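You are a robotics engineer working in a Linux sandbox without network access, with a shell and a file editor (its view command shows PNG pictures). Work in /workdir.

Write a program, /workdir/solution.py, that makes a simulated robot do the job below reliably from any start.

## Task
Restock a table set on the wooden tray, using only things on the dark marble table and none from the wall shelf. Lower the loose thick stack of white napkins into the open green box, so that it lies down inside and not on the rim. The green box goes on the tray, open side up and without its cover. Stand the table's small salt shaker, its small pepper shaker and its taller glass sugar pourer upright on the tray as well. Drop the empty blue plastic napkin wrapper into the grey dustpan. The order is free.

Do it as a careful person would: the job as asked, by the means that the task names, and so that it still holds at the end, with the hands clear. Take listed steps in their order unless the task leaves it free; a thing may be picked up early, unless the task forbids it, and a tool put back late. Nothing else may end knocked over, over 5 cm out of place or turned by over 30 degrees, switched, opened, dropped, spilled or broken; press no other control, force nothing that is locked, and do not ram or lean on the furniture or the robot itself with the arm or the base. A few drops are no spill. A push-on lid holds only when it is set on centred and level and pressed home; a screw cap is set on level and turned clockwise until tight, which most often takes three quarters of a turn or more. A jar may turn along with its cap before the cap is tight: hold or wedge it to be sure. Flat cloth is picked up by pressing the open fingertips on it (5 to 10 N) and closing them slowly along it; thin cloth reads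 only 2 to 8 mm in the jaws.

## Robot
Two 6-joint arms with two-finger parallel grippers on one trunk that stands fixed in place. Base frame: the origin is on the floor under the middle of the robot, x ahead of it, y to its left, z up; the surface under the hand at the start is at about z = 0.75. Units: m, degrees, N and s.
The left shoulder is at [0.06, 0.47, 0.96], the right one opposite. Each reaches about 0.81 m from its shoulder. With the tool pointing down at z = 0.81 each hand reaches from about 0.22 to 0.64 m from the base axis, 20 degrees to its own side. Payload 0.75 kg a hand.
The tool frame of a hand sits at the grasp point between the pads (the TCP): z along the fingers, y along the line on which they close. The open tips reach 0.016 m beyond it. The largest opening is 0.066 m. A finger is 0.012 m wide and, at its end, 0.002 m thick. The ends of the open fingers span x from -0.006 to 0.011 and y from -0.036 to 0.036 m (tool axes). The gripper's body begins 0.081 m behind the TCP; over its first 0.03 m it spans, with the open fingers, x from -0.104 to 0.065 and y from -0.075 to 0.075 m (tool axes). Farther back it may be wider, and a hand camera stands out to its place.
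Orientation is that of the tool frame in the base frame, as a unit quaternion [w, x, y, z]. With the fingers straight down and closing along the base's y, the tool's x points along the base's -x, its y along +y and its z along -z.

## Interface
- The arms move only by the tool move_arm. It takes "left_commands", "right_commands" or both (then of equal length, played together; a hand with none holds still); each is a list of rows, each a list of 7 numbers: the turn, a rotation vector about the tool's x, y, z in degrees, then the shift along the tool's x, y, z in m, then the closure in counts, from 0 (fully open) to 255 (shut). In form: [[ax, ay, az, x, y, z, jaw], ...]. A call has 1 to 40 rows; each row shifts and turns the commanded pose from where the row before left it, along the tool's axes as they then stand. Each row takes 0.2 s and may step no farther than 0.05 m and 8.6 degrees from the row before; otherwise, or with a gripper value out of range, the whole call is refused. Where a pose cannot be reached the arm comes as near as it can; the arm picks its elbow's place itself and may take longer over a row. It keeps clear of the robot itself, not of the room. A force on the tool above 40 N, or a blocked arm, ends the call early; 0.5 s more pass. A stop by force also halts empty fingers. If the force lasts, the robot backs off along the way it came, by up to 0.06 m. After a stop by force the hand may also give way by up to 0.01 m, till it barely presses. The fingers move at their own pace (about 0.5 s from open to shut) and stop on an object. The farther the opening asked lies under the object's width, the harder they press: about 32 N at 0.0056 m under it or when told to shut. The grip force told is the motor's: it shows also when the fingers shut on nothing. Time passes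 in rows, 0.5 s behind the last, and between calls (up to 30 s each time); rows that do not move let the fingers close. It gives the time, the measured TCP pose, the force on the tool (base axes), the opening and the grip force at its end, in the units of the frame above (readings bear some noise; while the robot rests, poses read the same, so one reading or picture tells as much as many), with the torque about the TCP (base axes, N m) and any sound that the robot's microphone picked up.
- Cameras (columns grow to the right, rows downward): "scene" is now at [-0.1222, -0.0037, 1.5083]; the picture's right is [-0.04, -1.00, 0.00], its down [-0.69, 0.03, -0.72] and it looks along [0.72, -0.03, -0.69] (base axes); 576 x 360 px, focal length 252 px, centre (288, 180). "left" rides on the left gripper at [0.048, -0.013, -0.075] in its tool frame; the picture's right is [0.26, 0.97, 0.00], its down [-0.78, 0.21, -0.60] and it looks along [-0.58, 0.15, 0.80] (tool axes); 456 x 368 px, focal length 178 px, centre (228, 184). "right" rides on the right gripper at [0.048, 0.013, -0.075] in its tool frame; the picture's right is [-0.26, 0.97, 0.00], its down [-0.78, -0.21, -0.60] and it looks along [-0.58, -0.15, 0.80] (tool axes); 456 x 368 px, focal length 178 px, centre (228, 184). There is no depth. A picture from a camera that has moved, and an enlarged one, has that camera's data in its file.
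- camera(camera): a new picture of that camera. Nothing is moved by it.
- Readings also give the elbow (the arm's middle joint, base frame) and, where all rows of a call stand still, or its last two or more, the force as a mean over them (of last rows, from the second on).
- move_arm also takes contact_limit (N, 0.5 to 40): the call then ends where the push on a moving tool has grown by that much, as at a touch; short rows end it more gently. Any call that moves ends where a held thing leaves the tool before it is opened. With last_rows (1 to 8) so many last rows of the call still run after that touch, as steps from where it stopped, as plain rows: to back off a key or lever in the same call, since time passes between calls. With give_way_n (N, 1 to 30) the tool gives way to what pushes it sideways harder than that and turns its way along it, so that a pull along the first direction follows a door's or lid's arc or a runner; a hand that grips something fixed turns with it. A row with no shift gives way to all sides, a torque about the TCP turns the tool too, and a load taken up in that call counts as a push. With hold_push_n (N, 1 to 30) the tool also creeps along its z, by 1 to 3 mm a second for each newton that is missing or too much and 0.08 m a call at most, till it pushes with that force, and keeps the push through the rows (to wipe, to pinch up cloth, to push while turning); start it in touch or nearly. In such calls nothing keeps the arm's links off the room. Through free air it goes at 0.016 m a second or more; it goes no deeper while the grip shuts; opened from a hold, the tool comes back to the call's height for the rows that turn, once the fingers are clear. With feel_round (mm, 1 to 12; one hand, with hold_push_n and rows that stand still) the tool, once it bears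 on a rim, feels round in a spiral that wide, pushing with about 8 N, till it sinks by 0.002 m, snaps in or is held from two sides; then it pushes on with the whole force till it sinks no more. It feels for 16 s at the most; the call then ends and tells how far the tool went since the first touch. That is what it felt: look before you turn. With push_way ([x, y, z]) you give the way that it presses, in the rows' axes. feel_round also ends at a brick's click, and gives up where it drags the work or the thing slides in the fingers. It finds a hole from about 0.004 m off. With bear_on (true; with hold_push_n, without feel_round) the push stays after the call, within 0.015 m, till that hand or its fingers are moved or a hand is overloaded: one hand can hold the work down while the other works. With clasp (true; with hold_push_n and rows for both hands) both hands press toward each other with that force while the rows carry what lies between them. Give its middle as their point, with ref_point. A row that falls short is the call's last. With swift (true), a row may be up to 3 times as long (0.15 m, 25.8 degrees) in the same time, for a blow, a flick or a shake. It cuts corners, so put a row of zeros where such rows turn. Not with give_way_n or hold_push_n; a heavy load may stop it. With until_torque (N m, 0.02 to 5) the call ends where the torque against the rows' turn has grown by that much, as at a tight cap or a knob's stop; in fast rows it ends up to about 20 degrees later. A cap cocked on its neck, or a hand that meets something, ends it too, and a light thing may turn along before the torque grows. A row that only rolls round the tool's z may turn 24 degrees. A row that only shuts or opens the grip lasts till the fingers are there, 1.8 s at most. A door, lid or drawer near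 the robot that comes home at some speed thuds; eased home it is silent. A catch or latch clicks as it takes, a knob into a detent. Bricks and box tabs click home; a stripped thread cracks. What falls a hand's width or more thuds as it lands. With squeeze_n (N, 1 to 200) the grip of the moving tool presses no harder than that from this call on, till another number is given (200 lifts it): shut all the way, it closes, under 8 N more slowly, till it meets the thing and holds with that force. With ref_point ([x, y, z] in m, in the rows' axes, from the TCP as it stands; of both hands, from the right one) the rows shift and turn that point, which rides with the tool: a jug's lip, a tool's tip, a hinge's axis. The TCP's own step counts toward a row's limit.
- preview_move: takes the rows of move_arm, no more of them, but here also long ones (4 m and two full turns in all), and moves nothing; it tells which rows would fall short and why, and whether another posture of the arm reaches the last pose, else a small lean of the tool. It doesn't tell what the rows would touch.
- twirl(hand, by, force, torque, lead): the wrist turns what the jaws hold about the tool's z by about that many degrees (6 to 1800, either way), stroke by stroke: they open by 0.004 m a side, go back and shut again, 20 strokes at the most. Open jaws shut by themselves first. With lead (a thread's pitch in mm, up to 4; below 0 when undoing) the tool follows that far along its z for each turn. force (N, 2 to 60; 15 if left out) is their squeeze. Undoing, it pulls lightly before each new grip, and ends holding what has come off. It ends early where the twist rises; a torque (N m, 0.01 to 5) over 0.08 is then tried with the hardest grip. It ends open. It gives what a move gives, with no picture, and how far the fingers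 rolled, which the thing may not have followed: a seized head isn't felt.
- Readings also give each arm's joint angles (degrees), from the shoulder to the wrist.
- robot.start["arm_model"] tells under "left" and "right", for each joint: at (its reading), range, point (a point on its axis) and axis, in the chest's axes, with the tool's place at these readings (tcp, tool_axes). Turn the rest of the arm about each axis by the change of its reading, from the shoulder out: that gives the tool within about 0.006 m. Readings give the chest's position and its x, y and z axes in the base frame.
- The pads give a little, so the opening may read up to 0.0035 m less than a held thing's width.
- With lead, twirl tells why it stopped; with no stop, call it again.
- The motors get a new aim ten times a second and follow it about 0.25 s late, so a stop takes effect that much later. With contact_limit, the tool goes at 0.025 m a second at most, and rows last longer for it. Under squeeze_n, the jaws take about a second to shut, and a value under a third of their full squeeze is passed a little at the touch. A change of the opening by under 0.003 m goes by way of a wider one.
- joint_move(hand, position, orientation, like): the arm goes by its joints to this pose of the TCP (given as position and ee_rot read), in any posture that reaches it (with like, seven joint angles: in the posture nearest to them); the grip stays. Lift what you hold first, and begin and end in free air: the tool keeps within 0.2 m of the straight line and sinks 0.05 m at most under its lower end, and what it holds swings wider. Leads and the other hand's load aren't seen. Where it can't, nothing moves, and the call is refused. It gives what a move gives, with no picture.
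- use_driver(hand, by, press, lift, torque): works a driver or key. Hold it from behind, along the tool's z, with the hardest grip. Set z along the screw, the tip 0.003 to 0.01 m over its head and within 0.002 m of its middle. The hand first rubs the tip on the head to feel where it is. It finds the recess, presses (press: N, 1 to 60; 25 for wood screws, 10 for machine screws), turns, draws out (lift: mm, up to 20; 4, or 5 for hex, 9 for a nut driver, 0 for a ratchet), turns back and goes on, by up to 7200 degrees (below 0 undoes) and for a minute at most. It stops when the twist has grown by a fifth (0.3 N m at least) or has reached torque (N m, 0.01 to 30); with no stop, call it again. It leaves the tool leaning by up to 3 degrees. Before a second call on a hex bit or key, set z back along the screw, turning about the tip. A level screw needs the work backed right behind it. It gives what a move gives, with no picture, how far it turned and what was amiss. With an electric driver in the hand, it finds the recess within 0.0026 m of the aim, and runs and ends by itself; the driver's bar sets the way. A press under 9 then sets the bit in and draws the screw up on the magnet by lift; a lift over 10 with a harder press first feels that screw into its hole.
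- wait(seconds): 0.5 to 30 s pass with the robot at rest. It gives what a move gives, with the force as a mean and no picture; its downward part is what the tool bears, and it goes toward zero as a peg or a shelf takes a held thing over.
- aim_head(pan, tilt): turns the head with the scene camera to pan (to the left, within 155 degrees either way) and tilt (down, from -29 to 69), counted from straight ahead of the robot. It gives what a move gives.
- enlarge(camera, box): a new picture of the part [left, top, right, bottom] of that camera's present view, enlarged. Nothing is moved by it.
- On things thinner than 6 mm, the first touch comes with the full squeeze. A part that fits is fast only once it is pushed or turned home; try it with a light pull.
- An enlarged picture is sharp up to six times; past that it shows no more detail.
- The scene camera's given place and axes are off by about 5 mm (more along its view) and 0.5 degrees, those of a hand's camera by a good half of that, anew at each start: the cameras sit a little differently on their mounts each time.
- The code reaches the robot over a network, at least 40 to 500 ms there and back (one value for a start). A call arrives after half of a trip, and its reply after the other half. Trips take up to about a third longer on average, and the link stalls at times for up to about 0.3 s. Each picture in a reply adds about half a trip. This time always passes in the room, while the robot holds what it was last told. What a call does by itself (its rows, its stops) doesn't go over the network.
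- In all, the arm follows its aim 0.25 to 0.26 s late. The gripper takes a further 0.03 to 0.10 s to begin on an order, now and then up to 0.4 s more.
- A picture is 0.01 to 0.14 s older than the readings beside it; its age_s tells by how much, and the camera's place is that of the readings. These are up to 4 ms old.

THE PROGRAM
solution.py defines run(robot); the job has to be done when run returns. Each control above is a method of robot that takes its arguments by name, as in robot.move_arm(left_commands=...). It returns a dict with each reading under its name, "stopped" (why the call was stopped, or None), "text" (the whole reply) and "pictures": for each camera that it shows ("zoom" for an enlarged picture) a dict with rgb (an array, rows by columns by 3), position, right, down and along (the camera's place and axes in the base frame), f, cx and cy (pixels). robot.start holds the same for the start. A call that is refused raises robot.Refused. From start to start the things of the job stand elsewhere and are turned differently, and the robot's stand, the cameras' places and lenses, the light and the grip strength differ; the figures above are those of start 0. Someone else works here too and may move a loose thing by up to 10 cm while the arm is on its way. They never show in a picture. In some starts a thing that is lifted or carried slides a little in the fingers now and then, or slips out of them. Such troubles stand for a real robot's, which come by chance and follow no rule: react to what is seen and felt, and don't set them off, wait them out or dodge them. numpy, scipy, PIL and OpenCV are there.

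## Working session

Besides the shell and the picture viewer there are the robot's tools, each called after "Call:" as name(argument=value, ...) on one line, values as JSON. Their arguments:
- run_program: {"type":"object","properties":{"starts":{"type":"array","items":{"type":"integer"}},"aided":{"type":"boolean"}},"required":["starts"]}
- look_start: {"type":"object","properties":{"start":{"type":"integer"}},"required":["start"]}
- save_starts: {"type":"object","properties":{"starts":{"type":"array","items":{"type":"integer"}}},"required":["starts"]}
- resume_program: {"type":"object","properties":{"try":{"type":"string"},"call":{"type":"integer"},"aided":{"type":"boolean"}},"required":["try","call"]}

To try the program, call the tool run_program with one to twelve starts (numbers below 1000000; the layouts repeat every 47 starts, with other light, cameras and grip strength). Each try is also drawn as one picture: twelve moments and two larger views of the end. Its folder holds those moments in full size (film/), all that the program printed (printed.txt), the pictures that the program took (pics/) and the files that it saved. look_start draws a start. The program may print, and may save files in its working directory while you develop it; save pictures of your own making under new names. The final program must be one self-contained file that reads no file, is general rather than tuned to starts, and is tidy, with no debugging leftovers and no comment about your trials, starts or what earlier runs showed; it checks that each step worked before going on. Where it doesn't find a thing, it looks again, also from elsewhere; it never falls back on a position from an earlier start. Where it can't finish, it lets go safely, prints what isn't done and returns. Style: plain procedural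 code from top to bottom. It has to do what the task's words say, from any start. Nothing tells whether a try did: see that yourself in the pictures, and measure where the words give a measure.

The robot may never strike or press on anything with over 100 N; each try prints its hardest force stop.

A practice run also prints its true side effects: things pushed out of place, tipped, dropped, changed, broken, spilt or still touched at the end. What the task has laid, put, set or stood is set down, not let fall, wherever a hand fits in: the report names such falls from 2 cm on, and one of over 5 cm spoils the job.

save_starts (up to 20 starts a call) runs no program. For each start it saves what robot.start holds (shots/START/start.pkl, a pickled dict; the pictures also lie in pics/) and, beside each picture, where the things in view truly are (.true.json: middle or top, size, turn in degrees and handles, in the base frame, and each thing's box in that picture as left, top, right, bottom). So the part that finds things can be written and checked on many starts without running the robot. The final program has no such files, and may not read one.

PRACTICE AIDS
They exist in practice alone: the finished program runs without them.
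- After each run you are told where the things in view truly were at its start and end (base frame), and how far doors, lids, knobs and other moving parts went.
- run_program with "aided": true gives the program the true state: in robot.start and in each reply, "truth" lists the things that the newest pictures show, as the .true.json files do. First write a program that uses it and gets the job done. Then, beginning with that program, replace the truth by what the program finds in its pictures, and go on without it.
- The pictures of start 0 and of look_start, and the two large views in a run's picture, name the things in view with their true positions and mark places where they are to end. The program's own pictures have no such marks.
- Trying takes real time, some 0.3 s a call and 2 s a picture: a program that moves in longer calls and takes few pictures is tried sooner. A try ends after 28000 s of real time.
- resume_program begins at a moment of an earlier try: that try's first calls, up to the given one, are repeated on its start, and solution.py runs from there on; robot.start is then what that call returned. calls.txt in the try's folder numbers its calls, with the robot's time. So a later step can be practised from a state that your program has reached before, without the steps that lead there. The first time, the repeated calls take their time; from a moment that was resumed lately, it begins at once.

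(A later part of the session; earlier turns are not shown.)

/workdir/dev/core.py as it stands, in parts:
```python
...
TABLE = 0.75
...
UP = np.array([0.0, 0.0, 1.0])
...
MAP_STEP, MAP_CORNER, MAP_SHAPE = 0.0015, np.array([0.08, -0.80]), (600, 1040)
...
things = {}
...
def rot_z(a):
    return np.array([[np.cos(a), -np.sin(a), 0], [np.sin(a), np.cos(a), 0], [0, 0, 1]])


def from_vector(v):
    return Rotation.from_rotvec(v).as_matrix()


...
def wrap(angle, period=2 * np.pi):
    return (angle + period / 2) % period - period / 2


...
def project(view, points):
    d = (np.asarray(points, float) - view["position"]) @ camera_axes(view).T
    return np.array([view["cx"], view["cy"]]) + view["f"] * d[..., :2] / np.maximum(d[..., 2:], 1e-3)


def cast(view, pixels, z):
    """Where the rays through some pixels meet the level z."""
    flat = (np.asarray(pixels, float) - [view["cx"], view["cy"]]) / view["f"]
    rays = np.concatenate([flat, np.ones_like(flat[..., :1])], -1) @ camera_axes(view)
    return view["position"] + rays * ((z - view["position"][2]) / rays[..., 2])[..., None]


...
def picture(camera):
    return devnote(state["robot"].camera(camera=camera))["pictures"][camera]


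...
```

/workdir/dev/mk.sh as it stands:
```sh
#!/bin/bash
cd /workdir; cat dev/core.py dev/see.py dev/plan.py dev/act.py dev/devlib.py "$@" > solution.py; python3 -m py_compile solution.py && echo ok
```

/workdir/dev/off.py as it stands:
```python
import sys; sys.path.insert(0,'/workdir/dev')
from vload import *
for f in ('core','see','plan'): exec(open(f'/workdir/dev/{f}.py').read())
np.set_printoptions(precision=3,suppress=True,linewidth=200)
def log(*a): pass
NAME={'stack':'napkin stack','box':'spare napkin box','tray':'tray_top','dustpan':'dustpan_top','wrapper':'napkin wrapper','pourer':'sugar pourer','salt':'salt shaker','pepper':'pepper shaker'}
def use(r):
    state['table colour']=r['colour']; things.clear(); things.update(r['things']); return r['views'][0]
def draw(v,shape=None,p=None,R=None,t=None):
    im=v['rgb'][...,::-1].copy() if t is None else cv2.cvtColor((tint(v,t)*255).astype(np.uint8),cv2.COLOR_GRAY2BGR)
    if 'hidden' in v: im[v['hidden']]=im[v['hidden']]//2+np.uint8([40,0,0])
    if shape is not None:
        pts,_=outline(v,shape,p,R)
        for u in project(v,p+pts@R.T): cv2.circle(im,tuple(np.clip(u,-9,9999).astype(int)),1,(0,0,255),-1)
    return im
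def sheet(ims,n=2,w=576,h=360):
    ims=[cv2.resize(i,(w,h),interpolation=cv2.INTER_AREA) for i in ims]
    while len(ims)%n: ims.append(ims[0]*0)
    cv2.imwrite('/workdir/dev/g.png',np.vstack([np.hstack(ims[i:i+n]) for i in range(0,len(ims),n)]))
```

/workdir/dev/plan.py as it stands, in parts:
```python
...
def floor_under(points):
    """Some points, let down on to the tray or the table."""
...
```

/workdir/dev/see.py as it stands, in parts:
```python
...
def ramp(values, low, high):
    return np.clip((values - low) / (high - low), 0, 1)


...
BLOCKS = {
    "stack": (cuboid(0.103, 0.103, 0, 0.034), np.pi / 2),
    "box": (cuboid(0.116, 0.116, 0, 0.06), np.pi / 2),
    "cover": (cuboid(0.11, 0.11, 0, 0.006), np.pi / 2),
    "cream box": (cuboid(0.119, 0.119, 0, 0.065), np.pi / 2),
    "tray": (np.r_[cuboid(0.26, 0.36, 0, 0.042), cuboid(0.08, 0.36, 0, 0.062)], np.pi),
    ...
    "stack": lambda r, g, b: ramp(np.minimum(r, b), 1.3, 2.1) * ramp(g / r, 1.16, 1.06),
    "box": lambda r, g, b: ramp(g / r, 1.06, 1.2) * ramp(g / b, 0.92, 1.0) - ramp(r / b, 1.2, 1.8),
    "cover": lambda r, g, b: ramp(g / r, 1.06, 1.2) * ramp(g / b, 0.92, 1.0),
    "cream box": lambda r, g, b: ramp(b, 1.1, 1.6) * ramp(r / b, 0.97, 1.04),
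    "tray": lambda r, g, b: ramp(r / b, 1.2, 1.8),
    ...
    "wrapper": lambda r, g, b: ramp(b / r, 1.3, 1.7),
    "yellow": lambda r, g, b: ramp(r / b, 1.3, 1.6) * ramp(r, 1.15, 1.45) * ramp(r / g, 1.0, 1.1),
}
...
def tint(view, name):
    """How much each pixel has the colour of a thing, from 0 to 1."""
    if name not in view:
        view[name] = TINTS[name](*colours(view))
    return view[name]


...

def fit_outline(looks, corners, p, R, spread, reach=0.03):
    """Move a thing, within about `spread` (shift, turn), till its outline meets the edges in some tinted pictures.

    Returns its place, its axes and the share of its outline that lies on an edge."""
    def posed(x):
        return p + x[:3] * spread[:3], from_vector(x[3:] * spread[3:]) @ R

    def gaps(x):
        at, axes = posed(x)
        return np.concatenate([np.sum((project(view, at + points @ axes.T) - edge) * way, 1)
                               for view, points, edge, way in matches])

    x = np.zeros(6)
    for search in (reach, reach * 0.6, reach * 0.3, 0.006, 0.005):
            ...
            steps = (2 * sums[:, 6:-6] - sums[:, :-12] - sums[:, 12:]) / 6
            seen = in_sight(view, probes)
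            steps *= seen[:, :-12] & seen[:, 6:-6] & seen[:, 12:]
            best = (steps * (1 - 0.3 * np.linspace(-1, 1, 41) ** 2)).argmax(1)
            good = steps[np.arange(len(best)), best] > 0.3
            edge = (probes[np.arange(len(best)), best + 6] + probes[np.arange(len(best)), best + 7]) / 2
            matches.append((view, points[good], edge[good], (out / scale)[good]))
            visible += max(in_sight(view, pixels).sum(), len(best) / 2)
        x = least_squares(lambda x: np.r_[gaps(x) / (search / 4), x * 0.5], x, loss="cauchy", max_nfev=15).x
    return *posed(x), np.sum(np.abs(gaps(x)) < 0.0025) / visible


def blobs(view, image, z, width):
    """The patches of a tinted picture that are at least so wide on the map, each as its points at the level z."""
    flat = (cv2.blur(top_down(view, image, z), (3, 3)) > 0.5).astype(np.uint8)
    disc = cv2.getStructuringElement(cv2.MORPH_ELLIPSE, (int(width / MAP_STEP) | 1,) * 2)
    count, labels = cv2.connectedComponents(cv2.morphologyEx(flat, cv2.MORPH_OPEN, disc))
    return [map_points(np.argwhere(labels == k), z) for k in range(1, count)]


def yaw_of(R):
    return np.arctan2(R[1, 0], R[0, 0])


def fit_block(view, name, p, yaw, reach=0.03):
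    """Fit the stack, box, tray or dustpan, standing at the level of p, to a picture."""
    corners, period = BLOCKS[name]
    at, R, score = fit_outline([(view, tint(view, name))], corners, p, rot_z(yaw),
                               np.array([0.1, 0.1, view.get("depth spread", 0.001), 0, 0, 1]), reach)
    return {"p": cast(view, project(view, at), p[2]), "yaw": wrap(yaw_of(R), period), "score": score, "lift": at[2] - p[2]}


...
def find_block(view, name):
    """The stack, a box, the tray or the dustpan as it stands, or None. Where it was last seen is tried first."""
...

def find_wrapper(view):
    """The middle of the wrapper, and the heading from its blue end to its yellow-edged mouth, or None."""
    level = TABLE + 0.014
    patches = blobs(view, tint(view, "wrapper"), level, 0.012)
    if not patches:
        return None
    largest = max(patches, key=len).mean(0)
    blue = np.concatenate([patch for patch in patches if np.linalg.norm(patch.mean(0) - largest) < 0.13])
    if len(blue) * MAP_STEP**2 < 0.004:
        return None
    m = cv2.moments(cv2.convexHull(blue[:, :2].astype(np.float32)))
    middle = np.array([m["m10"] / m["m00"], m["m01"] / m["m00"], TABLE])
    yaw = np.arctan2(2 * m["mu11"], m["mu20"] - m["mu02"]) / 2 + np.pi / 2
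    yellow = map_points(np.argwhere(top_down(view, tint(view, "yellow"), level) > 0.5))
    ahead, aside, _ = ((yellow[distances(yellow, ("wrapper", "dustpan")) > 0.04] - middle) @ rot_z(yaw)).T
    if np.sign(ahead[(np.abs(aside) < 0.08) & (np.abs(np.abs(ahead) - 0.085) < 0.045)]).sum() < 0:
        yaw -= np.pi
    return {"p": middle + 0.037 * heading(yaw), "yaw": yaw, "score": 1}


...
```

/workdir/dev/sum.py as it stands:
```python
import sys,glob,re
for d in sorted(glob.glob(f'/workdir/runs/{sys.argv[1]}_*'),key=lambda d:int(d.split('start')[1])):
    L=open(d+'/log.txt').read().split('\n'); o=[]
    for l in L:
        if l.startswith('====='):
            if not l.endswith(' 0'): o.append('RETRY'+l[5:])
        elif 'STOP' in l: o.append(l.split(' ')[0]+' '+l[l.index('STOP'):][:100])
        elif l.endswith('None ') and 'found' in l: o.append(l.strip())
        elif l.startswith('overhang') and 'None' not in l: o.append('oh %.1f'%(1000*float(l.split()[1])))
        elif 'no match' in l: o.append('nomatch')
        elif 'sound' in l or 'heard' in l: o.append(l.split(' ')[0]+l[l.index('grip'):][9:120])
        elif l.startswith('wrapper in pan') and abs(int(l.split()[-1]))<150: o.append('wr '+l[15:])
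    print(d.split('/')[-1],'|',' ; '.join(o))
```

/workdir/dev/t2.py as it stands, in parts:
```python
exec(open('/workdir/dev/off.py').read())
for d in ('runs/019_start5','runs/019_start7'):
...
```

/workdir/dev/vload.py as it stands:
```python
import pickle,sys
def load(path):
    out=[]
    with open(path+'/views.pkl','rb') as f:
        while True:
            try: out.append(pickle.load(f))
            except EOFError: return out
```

```bash
cd /workdir; cp -r dev /tmp/dev_backup_020; python3 dev/sum.py 020; grep -B4 -A6 STOP runs/020_start0/log.txt | cut -c1-200; for s in 0 1 2 3 4 6 8 9; do echo $s $(grep "^plan" runs/020_start$s/log.txt | cut -c5- | tr -s ' '); done
```

```text
020_start0 | wr 25 -2 ; nomatch ; nomatch ; nomatch ; nomatch ; RETRY pepper 1 ; [112] found pepper hand None ; [115] found pepper hand None ; oh -8.3 ; nomatch ; nomatch ; nomatch ; [177] STOP stopped in row 1 (right hand): the force on the tool passed its limit at 40 N (the readings are
020_start1 | wr 29 -9 ; oh -4.3 ; nomatch
020_start2 | wr 15 -10 ; oh -6.5
020_start3 | wr 19 -2 ; oh 14.6 ; RETRY stack 1 ; oh -5.9 ; nomatch ; nomatch ; nomatch
020_start4 | [43] found dustpan head None ; wr 33 -13 ; [57] found pourer hand None ; [60] found pourer hand None ; RETRY pourer 1 ; oh -5.0 ; nomatch
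020_start6 | wr 23 -8 ; [86] STOP stopped in row 8 (right hand): the held thing left the tool; the commanded pose is now the meas ; RETRY salt 1 ; nomatch ; nomatch ; oh -6.2 ; nomatch
020_start8 | wr 29 -12 ; oh -5.8 ; nomatch ; nomatch
020_start9 | wr 20 -15 ; nomatch ; nomatch ; nomatch ; nomatch ; nomatch ; oh -7.2 ; nomatch
[173] found tray head [ 0.612 -0.144  0.75 ] 0 s=0.89 vs truth [ -6. -10.] 0.3
    {'name': 'spare napkin box', 'centre': [0.591, -0.057, 0.861], 'yaw': -90.0, 'tilt': 0, 'foot_top_z': [0.83, 0.891]}
[175] t=304.4 r p=[ 0.5811 -0.1275  0.8559] err=[ -3.3  -2.5 -15. ] rot=1.5 F=[27. 22. -2.] open=0.0013 grip=32.3 
[176] t=305.7 r p=[ 0.5822 -0.1246  0.864 ] err=[-2.2  0.4 -6.8] rot=0.9 F=[ 9.  8. -7.] open=0.0013 grip=31.2 
[177] t=306.9 r p=[ 0.5849 -0.1252  0.8691] err=[ 0.6 -0.2 -1.7] rot=0.2 F=[5. 4. 0.] open=0.0013 grip=31.3 STOP stopped in row 1 (right hand): the force on the tool passed its limit at 40 N (the read
[178] t=310.1 r p=[ 0.5855 -0.1243  0.8187] err=[1.2 0.7 5.8] rot=0.4 F=[11.  9. 10.] open=0.0018 grip=32.1 
[179] t=311.3 r p=[ 0.5862 -0.1241  0.8188] err=[1.8 0.9 5.9] rot=0.7 F=[12.  9. 12.] open=0.0017 grip=31.7 
[180] t=313.5 r p=[ 0.5829 -0.1252  0.8058] jaws F=[-3. -3.  5.] open=0.0252 grip=0.2 
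[181] t=315.5 r p=[ 0.566  -0.1262  0.8841] err=[ -1.4  -0.8 -10.4] rot=0.8 F=[-1. -2. -8.] open=0.0252 grip=0.0 
[182] t=320.1 r p=[ 0.217  -0.4932  1.0628] err=[-3.  -3.2  2.8] rot=2.4 F=[10.  0.  6.] open=0.066 grip=0.0 
[183] found tray head [ 0.612 -0.144  0.75 ] 0 s=0.91 vs truth [ -6. -10.] 0.3
0 pourer 1.6 [30. 42.4 19.6] salt 3.6 [ 30. 102.5 -34.1] pepper 2.2 [10. -5.5 23.4] pepper 3.5 [ 10. -64.6 23.4] stack 3.6 [-90. 276.2 224.8] box 10.0 right -1 [20. 44.9 0.3] [-0.028 0.0767]
1 pourer 2.1 [40. 56.9 25.3] salt 2.3 [20. -4.7 57.2] pepper 1.9 [ 0. 36.6 1. ] stack 1.9 [-90. 276.4 201.4] box 11.5 right 1 [ 40. 112.1 51.1] [0. 0.046]
2 pourer 1.8 [30. 87.8 27.9] salt 2.1 [10. 22.2 27.1] pepper 1.9 [ 10. 26.9 -25.6] stack 2.6 [-90. 276.9 255.5] box 9.9 right 1 [20. 75.8 78.6] [-0.014 0.0613]
3 pourer 2.9 [10. -2.1 27.1] salt 1.8 [ 10. 89.2 -24.6] pepper 1.4 [ 0. 49.7 79.3] stack 4.1 [-90. 276.6 275.2] box 8.4 right -1 [20. 25.3 -0.2] [-0.028 0.0767]
4 pourer 1.7 [30. 82.3 25.9] pourer 2.0 [30. 91.2 25.9] salt 11.4 [30. -3. 48.7] pepper 1.9 [10. 84.5 66.8] stack 3.6 [-90. 276. 205.9] box 10.6 right -1 [30. 27.1 3.5] [-0.028 0.0767]
6 pourer 1.2 [10. -0.6 20.2] salt 1.7 [ 10. 37.1 -16.6] salt 1.7 [ 10. 37.4 -16.6] pepper 2.7 [ 0. 3.9 86.6] stack 4.4 [-90. 276.7 270.5] box 9.0 right -1 [ 30. 111.3 -3.8] [-0.028 0.0767]
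8 pourer 2.5 [40. 81.1 8.6] salt 1.8 [20. 81.7 27.7] pepper 1.5 [ 0. 47.6 29.1] stack 3.7 [-90. 276.1 285. ] box 9.8 right -1 [40. 14.6 -0.6] [-0.028 0.0767]
9 pourer 2.1 [40. 54.9 8.2] salt 3.0 [20. 63.4 -2.8] pepper 2.1 [10. 76.1 28.6] stack 3.5 [-90. 276.3 212.3] box 9.8 right 1 [ 40. 122.8 59.7] [0. 0.046]
```

```bash
cd /workdir && cat > dev/t1.py <<'E'
exec(open('/workdir/dev/off.py').read())
import glob
ims=[]
for d in sorted(glob.glob(f'runs/{sys.argv[1]}*/views.pkl'),key=lambda d:int(d.split('start')[1][:-10])):
    r=load(d[:-10])[-1]; v=use(r); im=draw(v); c=project(v,(r['things']['tray']['p']+r['things']['dustpan']['p'])/2+[0,-.02,.03]).astype(int)
    im=im[max(c[1]-65,0):c[1]+65,max(c[0]-180,0):c[0]+180].copy(); cv2.putText(im,d.split('/')[1],(2,12),0,.4,(0,255,255),1); ims.append(im)
sheet(ims,3,480,173)
E
python3 dev/t1.py 020; cp dev/t1.py dev/ends.py
```

```text
(no output)
```

View /workdir/dev/g.png

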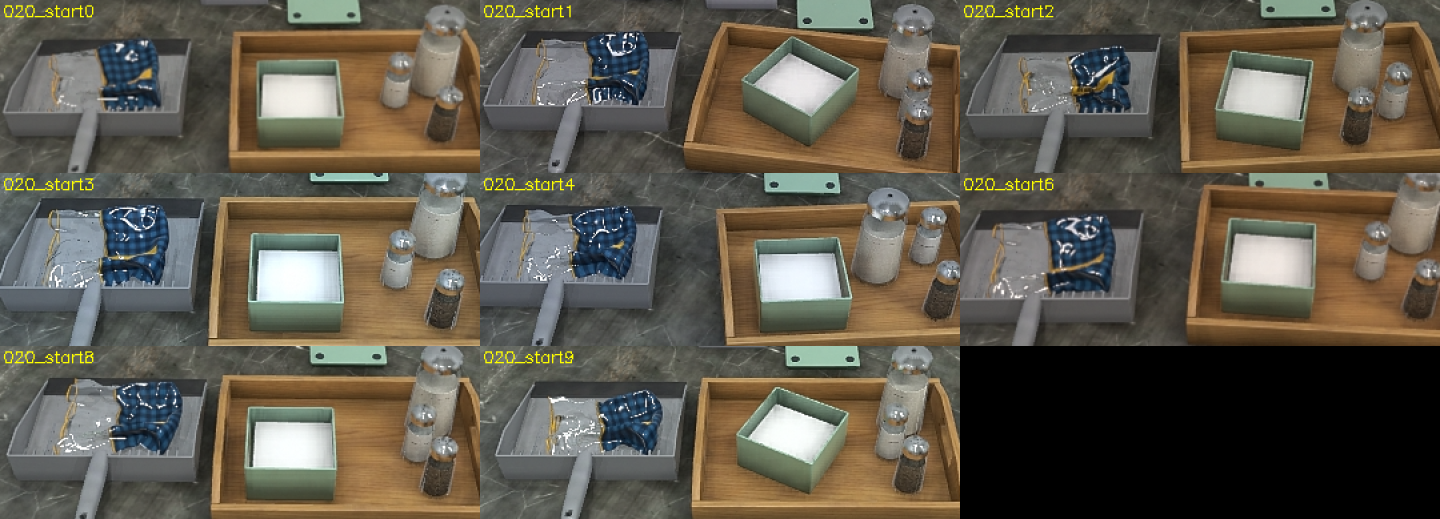

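```bash
cd /workdir && grep -v "^locate\|jar scores" runs/020_start6/log.txt | awk '/===== salt 0/,/===== pepper/' | cut -c1-260 | sed -n '8,24p'; grep ">>" runs/020_start3/log.txt | cut -c1-150; grep -h "^\[8[5-8]\]\|^8[5-8]" runs/020_start6/calls.txt | cut -c1-300; for s in 0 1 2 4 6 8 9; do grep ">> opened\|>> -0.002 0.002" runs/020_start$s/log.txt | cut -c1-130; done
```

```text
[82] t=131.8 r p=[ 0.3014 -0.16    0.8612] err=[2.1 1.9 1.3] rot=0.8 F=[-4. -5.  4.] open=0.0658 grip=0.0 
[83] t=132.7 r p=[ 0.2993 -0.1623  0.8596] err=[ 0.  -0.4 -0.3] rot=0.2 F=[1. 1. 3.] open=0.0658 grip=0.1 
[84] t=134.4 r p=[ 0.3048 -0.1581  0.8209] err=[-0.  -0.4  0.4] rot=0.2 F=[-0.  0.  7.] open=0.0658 grip=0.1 
[85] t=136.5 r p=[ 0.3054 -0.1582  0.82  ] jaws F=[0. 0. 6.] open=0.0353 grip=32.9 
[86] t=138.8 r p=[ 0.352  -0.1656  0.8824] err=[-194.9   43.9   -1.7] rot=42.2 F=[11. 13. -4.] open=0.0 grip=26.2 STOP stopped in row 8 (right hand): the held thing left the tool; the commanded pose is now the measured one
[87] t=141.1 r p=[ 0.348  -0.1654  0.8826] jaws F=[ 7.  7. -6.] open=0.0529 grip=0.0 
[88] t=143.0 r p=[ 0.3407 -0.1686  0.9773] err=[-1.  -0.1  5. ] rot=0.7 F=[ 2.  1. -9.] open=0.0529 grip=0.0 
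[89] found tray head [ 0.548 -0.151  0.75 ] -4 s=0.90 vs truth [ 1. -9.] 0.3
[90] found salt hand [ 0.299 -0.16   0.75 ] 0 s=0.89 vs truth [  1. -10.]
===== salt 1
plan salt 1.7 [ 10.   37.4 -16.6]
[91] t=146.9 r p=[ 0.287  -0.1694  0.9195] err=[-0.2 -1.   0.5] rot=0.3 F=[10. 12. -2.] open=0.0634 grip=0.0 
[92] found salt hand [ 0.298 -0.16   0.75 ] 0 s=0.88 vs truth [  0. -10.]
[93] t=149.5 r p=[ 0.2949 -0.1635  0.8749] err=[1.4 0.2 5.2] rot=0.8 F=[1. 2. 7.] open=0.0634 grip=0.1 
[94] t=150.4 r p=[ 0.2929 -0.1649  0.8669] err=[-0.7 -1.3 -2.9] rot=0.6 F=[ -7. -12.   1.] open=0.0634 grip=0.0 
[95] t=151.3 r p=[ 0.2932 -0.1629  0.8683] err=[-0.4  0.8 -1.5] rot=0.4 F=[-1. -1. -9.] open=0.0634 grip=0.0 
[96] found salt hand [ 0.298 -0.16   0.75 ] 0 s=0.88 vs truth [ -0. -10.]
>> check stack-box [ 56. 193. -13.] top 0.784 box [0.264, 0.037, 0.78] 6.0 0 open 0.0658 [ 0. -0. -0.]
>> gripped stack-box [ 56. 188. -10.] top 0.792 box [0.264, 0.037, 0.78] 6.0 0 open 0.0184 [-4.  0. 10.]
>> air 0.98 open 0.0185 turn [ 0.5 -4.8 -0.8] shift [ 8.3 -1.1  3.2] c err [-16.3  -2.    0.8]
>> air 0.98 open 0.0185 turn [ 0.3 -0.   0.2] shift [0.3 0.2 0.1] c err [-16.9  -2.3   0.6]
>> over stack-box [11.  8. 76.] top 0.896 box [0.264, 0.037, 0.78] 6.0 0 open 0.0185 [ 0. -1.  6.]
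>> 0.006 0.023 stack-box [11.  6. 42.] top 0.861 box [0.272, 0.032, 0.78] 7.0 0 open 0.0178 [ 2. -2.  8.]
>> -0.002 0.02 stack-box [ 9.  3. 39.] top 0.864 box [0.279, 0.027, 0.78] 10.0 0 open 0.0175 [-7. 12.  4.]
>> -0.002 0.002 stack-box [ 4.  3. 20.] top 0.851 box [0.299, 0.036, 0.78] 30.0 0 open 0.0127 [0. 0. 7.]
>> opened stack-box [ 9.  2. 16.] top 0.84 box [0.3, 0.027, 0.78] 31.0 0 open 0.0359 [-9. 12.  2.]
>> check stack-box [ 9.  2. 16.] top 0.84 box [0.3, 0.027, 0.78] 31.0 0 open 0.0359 [ 1. -4. -9.]
>> pressed stack-box [ -2.  -4. -10.] top 0.787 box [0.302, 0.018, 0.78] 24.0 0 open 0.0307 [ 0. -4.  7.]
>> check stack-box [ -3.  -4. -11.] top 0.786 box [0.301, 0.022, 0.78] 25.0 0 open 0.0294 [  6. -12.  -6.]
85 136.5 s move_arm
86 138.8 s move_arm
87 141.1 s move_arm
88 143.0 s move_arm
>> -0.002 0.002 stack-box [-2. -1. 12.] top 0.832 box [0.345, -0.021, 0.78] -45.0 0 open 0.0174 [-2.  6.  4.]
>> opened stack-box [  1.   2. -11.] top 0.786 box [0.344, -0.022, 0.78] -45.0 0 open 0.0363 [-9. 11. -0.]
>> -0.002 0.002 stack-box [-1.  0.  7.] top 0.822 box [0.301, 0.079, 0.78] 112.0 0 open 0.0194 [-6.  6.  4.]
>> opened stack-box [-2.  1.  7.] top 0.822 box [0.302, 0.077, 0.78] 112.0 0 open 0.0354 [ 5. -5. -3.]
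>> -0.002 0.002 stack-box [-1. -1. 12.] top 0.831 box [0.328, -0.007, 0.78] 75.0 0 open 0.0196 [ 4. -4.  5.]
>> opened stack-box [ -1.   3. -11.] top 0.786 box [0.328, -0.008, 0.78] 75.0 0 open 0.0354 [-12.  15.   1.]
>> -0.002 0.002 stack-box [-2. -1. 13.] top 0.833 box [0.319, 0.069, 0.78] 117.0 0 open 0.0215 [ 3. -4.  6.]
>> opened stack-box [  2.   2. -11.] top 0.786 box [0.316, 0.067, 0.78] 118.0 0 open 0.0356 [ 9. -9. -0.]
>> -0.002 0.002 stack-box [ 1. -1. 21.] top 0.853 box [0.277, 0.014, 0.78] -69.0 0 open 0.014 [ 2. -2.  6.]
>> opened stack-box [  3.   2. -11.] top 0.786 box [0.277, 0.013, 0.78] -69.0 0 open 0.036 [-6. 12.  2.]
>> -0.002 0.002 stack-box [ 1. -2. 13.] top 0.833 box [0.355, 0.092, 0.78] 15.0 0 open 0.0171 [ 2. -3.  7.]
>> opened stack-box [ -1.   2. -11.] top 0.786 box [0.355, 0.092, 0.78] 15.0 0 open 0.0354 [-9. 11.  1.]
>> -0.002 0.002 stack-box [-1. -2. 12.] top 0.831 box [0.327, 0.047, 0.78] 123.0 0 open 0.0178 [ 4. -2.  5.]
>> opened stack-box [  2.   1. -11.] top 0.786 box [0.325, 0.046, 0.78] 123.0 0 open 0.036 [ 5. -4. -2.]
```

```bash
cd /workdir && for s in 3 6; do grep "found box" runs/020_start$s/log.txt | cut -c1-100 | head -7; done; cat > dev/t1.py <<'E'
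exec(open('/workdir/dev/off.py').read())
ims=[]
for s in (3,6):
    rs=load(f'runs/020_start{s}')
    r=[x for x in rs if x['tag']=='spot box'][0]; v=use(r); b=find_block(v,'box')
    c=project(v,b['p']+UP*.03).astype(int); S=np.s_[max(c[1]-90,0):c[1]+90,c[0]-120:c[0]+120]
    ims+=[draw(v,BLOCKS['box'][0],b['p'],rot_z(b['yaw']))[S],draw(v,t='box')[S].clip(0,255)]
    print(b)
    r=[x for x in rs if x['tag']=='spot box'][3]; v=use(r); b=find_block(v,'box')
    ims+=[draw(v,BLOCKS['box'][0],b['p'],rot_z(b['yaw']))[:,48:-48]]
sheet(ims,3,480,360)
E
sed -i "s/(tint(v,t)\*255)/(tint(v,t).clip(0,1)*255)/" dev/off.py; python3 dev/t1.py
```

```text
[10] found box head [0.281 0.037 0.75 ] 5 s=0.75 vs truth [17. -0.] -0.9
[109] found box head [0.281 0.037 0.75 ] 5 s=0.74 vs truth [17. -0.] -0.8
[128] found box head [0.279 0.037 0.75 ] 6 s=0.60 vs truth [15. -0.] -0.4
[130] found box head [0.279 0.037 0.75 ] 6 s=0.86 vs truth [15.  0.] -0.2
[133] found box head [0.277 0.037 0.75 ] 6 s=0.82 vs truth [13. -0.] -0.3
[146] found box head [0.306 0.026 0.75 ] 29 s=0.76 vs truth [ 6. -1.] -2.0
[151] found box head [0.303 0.025 0.75 ] 32 s=0.88 vs truth [ 3. -2.] 0.8
[10] found box head [0.248 0.008 0.75 ] 0 s=1.00 vs truth [-1. -9.] 0.4
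[132] found box head [0.248 0.008 0.75 ] 0 s=1.00 vs truth [-1. -9.] 0.5
[152] found box head [0.25  0.007 0.75 ] 0 s=0.54 vs truth [  1. -10.] 0.3
[154] found box head [0.25  0.007 0.75 ] 0 s=0.62 vs truth [  1. -10.] 0.3
[157] found box head [0.255 0.008 0.75 ] -0 s=0.51 vs truth [ 6. -9.] -0.2
[170] found box head [0.278 0.004 0.75 ] 21 s=0.96 vs truth [ 1. -9.] 0.1
[175] found box head [0.278 0.004 0.75 ] 21 s=0.93 vs truth [ 1. -9.] 0.3
{'p': array([0.281, 0.037, 0.75 ]), 'yaw': np.float64(0.09072111367406677), 'score': np.float64(0.7368421052631579), 'lift': np.float64(0.017149553263754225)}
{'p': array([0.248, 0.008, 0.75 ]), 'yaw': np.float64(0.00810718819172862), 'score': np.float64(1.0), 'lift': np.float64(0.01601007076738692)}
```

View /workdir/dev/g.png

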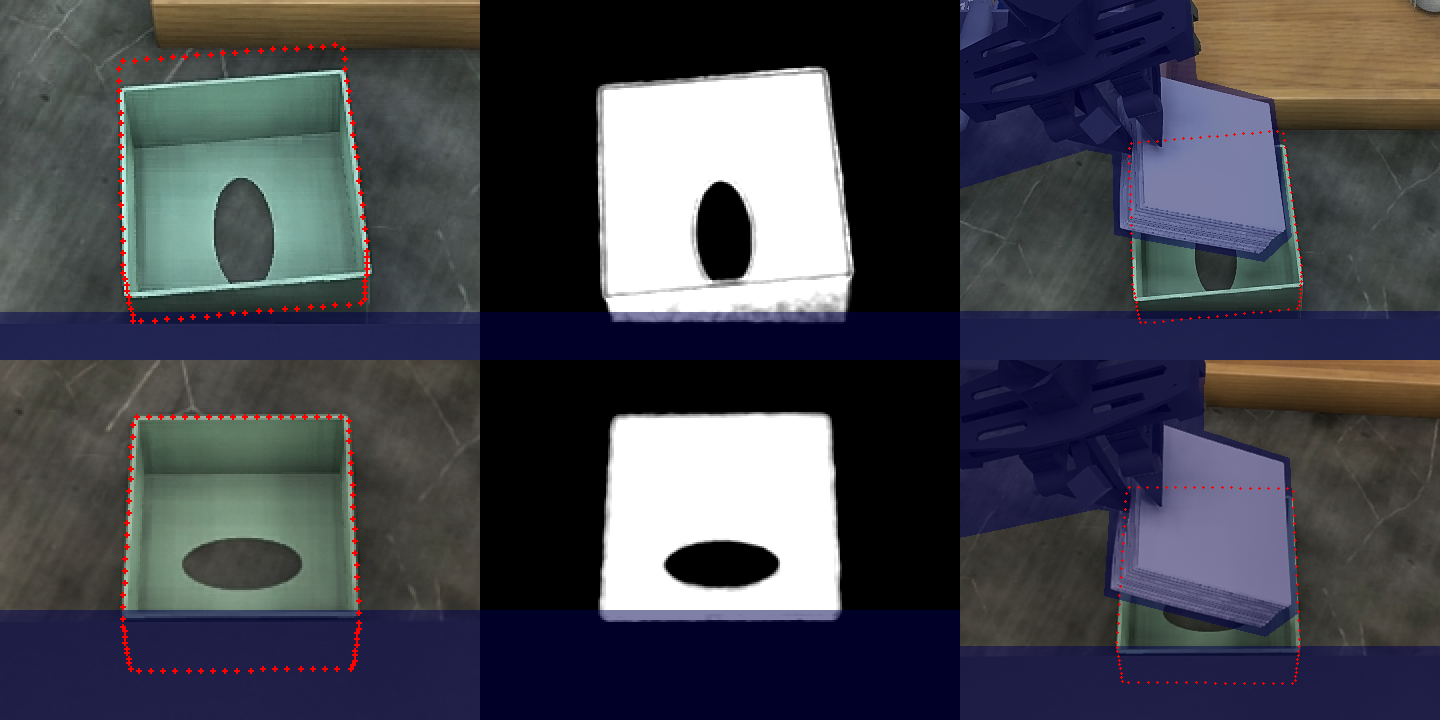

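```bash
cd /workdir && cat > dev/t1.py <<'E'
exec(open('/workdir/dev/off.py').read())
ims=[]
for s in (6,4):
    rs=load(f'runs/020_start{s}')
    b=rs[0]['things']['box']
    for r in [x for x in rs if x['tag']=='air']:
        use(r); v=r['views'][0]
        ims+=[draw(v,BLOCKS['box'][0],b['p'],rot_z(b['yaw']))]
    ims+=[draw([x for x in rs if x['tag']=='air'][0]['views'][1],BLOCKS['box'][0],b['p'],rot_z(b['yaw']))[:,60:-60]]
sheet(ims,3,456,368)
E
python3 dev/t1.py
```

```text
(no output)
```

View /workdir/dev/g.png

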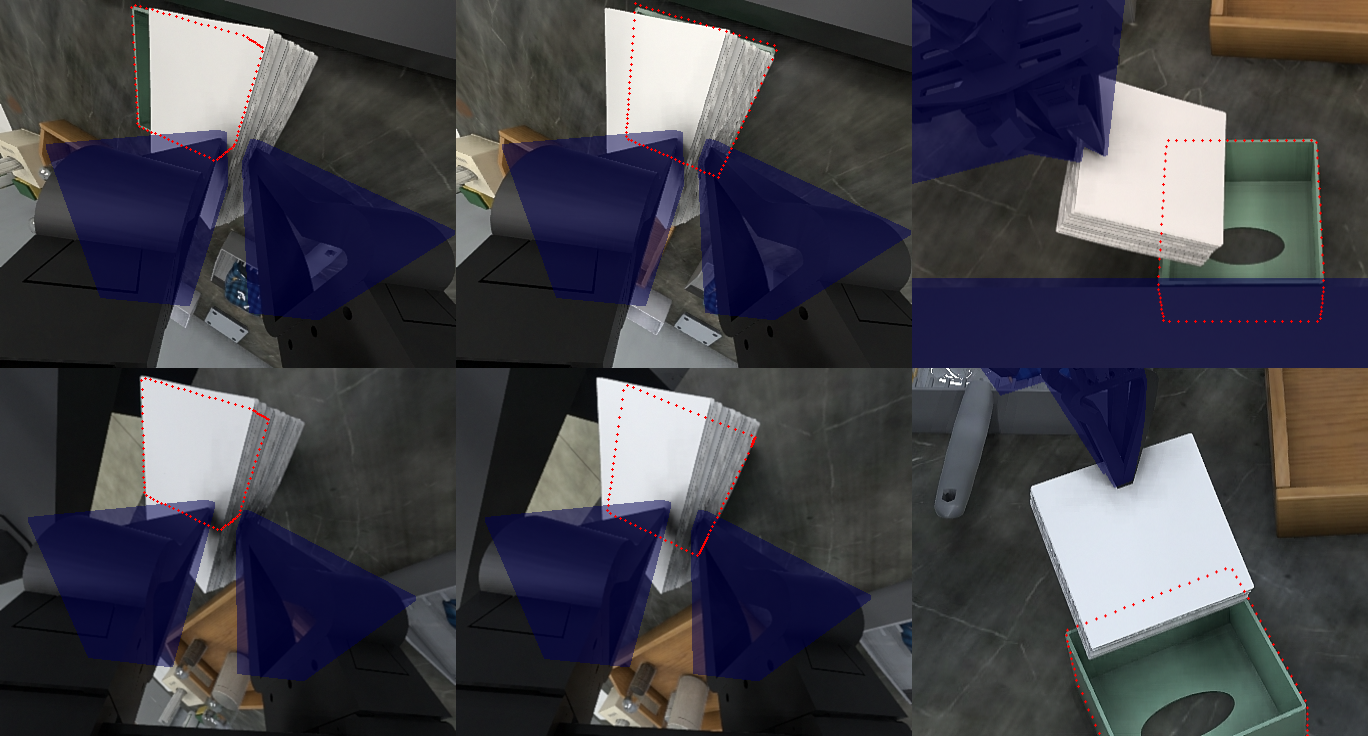

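```bash
cd /workdir && cp dev/see.py dev/see_020.py && python3 - <<'E'
s=open('dev/see.py').read()
s=s.replace(" * ramp(g / b, 0.92, 1.0) - ramp(r / b, 1.2, 1.8),"," * ramp(g / b, 0.92, 1.0),")
s=s.replace('''    "cover": lambda r, g, b: ramp(g / r, 1.06, 1.2) * ramp(g / b, 0.92, 1.0),\n''','')
s=s.replace('''    "yellow": lambda''','''    "not wood": lambda r, g, b: ramp(g / r, 0.85, 1.05),
    "yellow": lambda''')
s=s.replace('''    Returns its place, its axes and the share of its outline that lies on an edge."""''','''    Colours bleed a little beyond an edge; by how much is fitted as well. Returns the thing's place, its axes and
    the share of its outline that lies on an edge."""''')
s=s.replace("from_vector(x[3:] * spread[3:]) @ R","from_vector(x[3:6] * spread[3:]) @ R")
s=s.replace('''                               for view, points, edge, way in matches])

    x = np.zeros(6)''','''                               for view, points, edge, way in matches]) + x[6] * bleed

    x = np.zeros(7)''')
s=s.replace("def fit_outline(looks, corners, p, R, spread, reach=0.03):","def fit_outline(looks, corners, p, R, spread, reach=0.03, bleed=0.0005):")
s=s.replace('''np.r_[gaps(x) / (search / 4), x * 0.5], x, loss="cauchy", max_nfev=15).x''','''np.r_[np.arctan(gaps(x) / (search / 3)), x], x, max_nfev=15).x''')
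a=s.index('def fit_block'); b=s.index('def find_wrapper')
s=s[:a]+'''def fit_block(view, name, p, yaw, spread=(0.1, 0.1, 0.001, 0, 0, 1), reach=0.03):
    """Fit a thing that stands at the level of p to a picture."""
    corners, period = BLOCKS[name]
    colour = {"cover": "box", "box": "not wood" if p[2] > TABLE + 0.005 else "box"}.get(name, name)
    at, R, score = fit_outline([(view, tint(view, colour))], corners, p, rot_z(yaw), np.array(spread), reach)
    return {"p": cast(view, project(view, at), p[2]), "yaw": wrap(yaw_of(R), period), "score": score, "lift": at[2] - p[2]}


def fit_patch(view, name, patch):
    """The best fit of a thing to a patch of its colour."""
    corners, period = BLOCKS[name]
    p = np.r_[cast(view, project(view, patch.mean(0)), TABLE + corners[:, 2].max() / 2)[:2], TABLE]
    fits = [fit_block(view, name, floor_under(p) if name == "box" else p, yaw) for yaw in np.arange(0, period - 0.01, np.pi / 6)]
    best = max(fits, key=lambda fit: fit["score"])
    return fit_block(view, name, best["p"], best["yaw"], reach=0.012)


def find_block(view, name):
    """The stack, a box, the tray or the dustpan as it stands, or None. Where it was last seen is tried first."""
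    corners, last = BLOCKS[name][0], things.get(name)
    best, needed = None, 0.45
    if last:
        fit = fit_block(view, name, last["p"], last["yaw"], (0.003, 0.003, 0.001, 0, 0, 0.05), 0.012)
        if fit["score"] > needed:
            best, needed = fit, fit["score"] + 0.15
    area = np.prod(np.ptp(corners, axis=0)[:2])
    for patch in blobs(view, tint(view, name), TABLE + corners[:, 2].max() / 2, 0.02) if needed < 1 else []:
        if 0.15 < len(patch) * MAP_STEP**2 / area < 2.6 and (not last or np.linalg.norm(patch.mean(0) - last["p"]) < 0.2):
            fit = fit_patch(view, name, patch)
            if fit["score"] > max(needed, 0.5) and (name != "box" or fit["score"] > fit_patch(view, "cover", patch)["score"]):
                best, needed = fit, fit["score"]
    return best


'''+s[b:]
open('dev/see.py','w').write(s)
E
cat > dev/t2.py <<'E'
exec(open('/workdir/dev/off.py').read())
import glob
def err(f,r,n):
    if f is None: return 'None'
    t=r['truth'][NAME[n]]; d=(f['p']-t.get('centre',t.get('top')))[:2]*1000
    return f"{d[0]:.0f},{d[1]:.0f},{np.degrees(wrap(f['yaw']-np.radians(t.get('yaw',6.5)+90*(n=='tray')),BLOCKS[n][1])):.0f}/{f['score']:.2f}"
def one(d):
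    rs=load(d); r=rs[0]; v=use(r); o=d[5:]+' '
    for n in ('tray','dustpan','stack','box'):
        things.pop(n); f=find_block(v,n); o+=f"{n[:3]} {err(f,r,n)} "
        if f: things[n]=f
    t=things['tray']; o+=f"lift {1000*fit_block(v,'tray',t['p'],t['yaw'],(.1,.1,.03,0,0,1),.012)['lift']:.1f} "
    things.pop('cream box'); f=find_block(v,'cream box'); o+=f"cream {f and round(f['score'],2)}\n    box: "; box=things['box']
    for r in [x for x in rs if x['tag'] in('spot box','end')]:
        v=use(r); things['box']=box if np.linalg.norm(box['p']-things['box']['p'])<.1 else things['box']; f=find_block(v,'box'); box=f or box; o+=err(f,r,'box')+' '
    o+='\n    pan: '
    for r in [x for x in rs if x['tag'] in('spot dustpan','end')]:
        v=use(r); o+=err(find_block(v,'dustpan'),r,'dustpan')+' '
    return o
from multiprocessing import Pool
for o in Pool(2).map(one,sorted(glob.glob('runs/020*'))): print(o)
E
python3 dev/t2.py
```

```text
020_start0 tra -6,-10,0/0.98 dus -9,-13,1/0.73 sta -7,-11,-0/0.97 box -5,-9,-0/1.00 lift 0.9 cream 0.56
    box: -5,-9,-0/1.00 -5,-9,-0/0.79 -5,-9,-0/1.00 -5,-9,-0/1.00 -5,-9,-0/1.00 -5,-9,-0/1.00 -5,-9,-0/1.00 -5,-9,-0/1.00 -8,-10,1/0.98 -7,-10,1/0.91 
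    pan: -9,-13,1/0.77 -9,-13,0/0.74 -8,-13,0/0.62 -8,-12,1/0.47 
020_start1 tra -8,4,0/0.97 dus -7,9,-1/0.67 sta -7,5,-0/1.00 box -7,4,0/1.00 lift 0.7 cream 0.51
    box: -7,4,0/1.00 -7,4,0/0.78 -5,4,1/0.78 -7,4,0/1.00 -7,4,0/0.98 -7,4,0/1.00 -7,4,-0/1.00 -7,4,-0/1.00 -8,4,-0/1.00 -7,4,0/0.94 
    pan: -7,10,-1/0.67 -7,9,-1/0.64 -7,9,-1/0.51 None 
020_start2 tra 0,0,1/0.96 dus -3,1,1/0.68 sta -3,-3,0/0.97 box -1,-2,0/1.00 lift -0.9 cream 0.54
    box: -0,-1,0/1.00 -0,-2,0/0.78 -1,-2,0/1.00 -0,-2,0/1.00 -0,-1,1/0.98 -0,-1,1/0.98 -1,-2,1/0.73 -1,-3,1/0.53 -0,0,0/1.00 0,0,0/0.94 
    pan: -3,1,1/0.69 -3,2,1/0.66 -4,2,1/0.59 -2,3,1/0.53 
020_start3 tra 3,-2,-0/1.00 dus 3,5,-0/0.70 sta 2,-2,-0/0.97 box 2,-1,-1/1.00 lift -0.6 cream 0.69
    box: 2,-1,-1/0.98 3,-2,-1/0.68 3,-2,-1/0.96 4,-2,-1/0.78 3,-2,0/0.68 3,-2,1/0.88 2,-1,1/0.94 2,-1,1/0.94 2,-2,0/0.82 2,-2,0/0.82 2,-2,0/0.99 2,-2,0/0.93 
    pan: 3,5,-0/0.70 3,5,-0/0.71 3,5,-0/0.54 None 
020_start4 tra -3,0,-0/0.99 dus 3,7,-1/0.70 sta 1,4,-1/0.97 box -1,2,-1/0.83 lift -2.3 cream None
    box: -1,2,-1/0.82 -1,2,-1/0.61 -0,3,-1/0.71 -2,3,-1/0.93 -0,3,-1/0.81 -0,3,-1/0.81 -1,2,-1/0.72 -1,3,-2/0.69 -3,-1,-1/0.84 -3,-1,-1/0.92 
    pan: 3,4,-1/0.73 3,3,-1/0.72 3,7,-1/0.52 None 
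020_start6 tra 1,-10,0/0.98 dus -3,-9,1/0.79 sta -1,-10,-0/0.96 box -0,-9,0/1.00 lift 2.1 cream 0.74
    box: -0,-9,0/1.00 0,-10,0/0.56 1,-10,0/0.62 1,-9,-0/0.49 1,-9,0/0.97 1,-9,0/0.93 1,-9,0/0.83 1,-9,0/0.85 -0,-9,1/1.00 -0,-9,0/0.90 
    pan: -3,-8,1/0.79 -3,-8,1/0.81 -3,-8,1/0.62 -2,-7,1/0.48 
020_start8 tra 2,4,-1/0.97 dus 6,10,-1/0.73 sta 4,4,-0/0.83 box 3,4,0/1.00 lift -2.3 cream None
    box: 3,4,-0/1.00 3,3,-1/0.76 2,3,-1/1.00 3,3,-1/1.00 3,4,-0/1.00 3,4,-0/1.00 3,4,-0/1.00 3,4,-0/1.00 2,3,-0/0.99 2,3,-0/0.92 
    pan: 5,10,-1/0.72 6,10,-1/0.72 5,10,-1/0.52 None 
020_start9 tra -2,-3,-0/0.98 dus -1,2,-0/0.76 sta -2,-3,-0/0.97 box -2,-3,0/0.97 lift -1.0 cream 0.53
    box: -1,-3,0/0.87 -1,-3,0/0.61 -1,-2,0/1.00 -2,-3,0/0.95 -1,-3,-0/0.81 -1,-3,-0/0.87 -2,-3,-1/0.88 -2,-3,-1/0.85 -3,-3,-0/1.00 -2,-3,0/0.76 
    pan: -1,2,-0/0.71 -1,2,-0/0.71 -1,2,-0/0.63 1,3,-0/0.53 
```

```bash
cd /workdir && grep -ho '"name": "full napkin box[^}]*' shots/3/pics/*.true.json | cut -c1-200 | head -3; cat > dev/t1.py <<'E'
exec(open('/workdir/dev/off.py').read())
ims=[]
for s,n,k in ((4,'cream box',0),(4,'dustpan',0),(4,'box',0),(3,'cream box',0),(3,'dustpan',-1),(8,'stack',0)):
    rs=load(f'runs/020_start{s}'); r=rs[k]; v=use(r); b=things[n]; b=fit_block(v,n,b['p'],b['yaw'],reach=.012); print(n,b)
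    if n=='cream box': print(r['truth'].get('full napkin box'))
    c=project(v,b['p']+UP*.03).astype(int); h=int(v['f']*(.14 if n=='dustpan' else .1)); S=np.s_[max(c[1]-h,0):c[1]+h,max(c[0]-h*4//3,0):c[0]+h*4//3]
    ims+=[draw(v,BLOCKS[n][0],b['p'],rot_z(b['yaw']))[S],draw(v,t=n)[S]]
sheet(ims,4,360,270)
E
python3 dev/t1.py
```

```text
"name": "full napkin box", "centre": [0.55, -0.44, 0.785], "size": [0.116, 0.116, 0.06], "yaw": -82.0, "tilt": 180, "foot_top_z": [0.755, 0.815]
"name": "full napkin box base", "centre": [0.55, -0.44, 0.757], "size": [0.119, 0.119, 0.014], "yaw": -82.0, "tilt": 180, "foot_top_z": [0.75, 0.764]
"name": "full napkin box", "centre": [0.55, -0.44, 0.785], "size": [0.116, 0.116, 0.06], "yaw": -82.0, "tilt": 180, "foot_top_z": [0.755, 0.815], "box": [242, 202, 303, 254]
cream box {'p': array([ 0.642, -0.436,  0.75 ]), 'yaw': np.float64(0.13138123481038055), 'score': np.float64(0.4777777777777778), 'lift': np.float64(-0.0002650976315734521)}
None
dustpan {'p': array([0.653, 0.247, 0.75 ]), 'yaw': np.float64(-0.015808045649345903), 'score': np.float64(0.7), 'lift': np.float64(1.3564770316776276e-05)}
box {'p': array([0.318, 0.071, 0.75 ]), 'yaw': np.float64(0.4528990327991076), 'score': np.float64(0.8333333333333334), 'lift': np.float64(6.303911510130433e-06)}
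cream box {'p': array([ 0.551, -0.442,  0.75 ]), 'yaw': np.float64(0.1348331489797544), 'score': np.float64(0.6888888888888889), 'lift': np.float64(-0.0008072955275159055)}
{'name': 'full napkin box', 'centre': [0.55, -0.44, 0.785], 'size': [0.116, 0.116, 0.06], 'yaw': -82.0, 'tilt': 180, 'foot_top_z': [0.755, 0.815]}
dustpan {'p': array([0.553, 0.246, 0.75 ]), 'yaw': np.float64(0.002141610187980092), 'score': np.float64(0.4444444444444444), 'lift': np.float64(1.0607961281605682e-05)}
stack {'p': array([0.424, 0.234, 0.75 ]), 'yaw': np.float64(0.10799603766102805), 'score': np.float64(0.8333333333333334), 'lift': np.float64(-3.7538814352311434e-05)}
```

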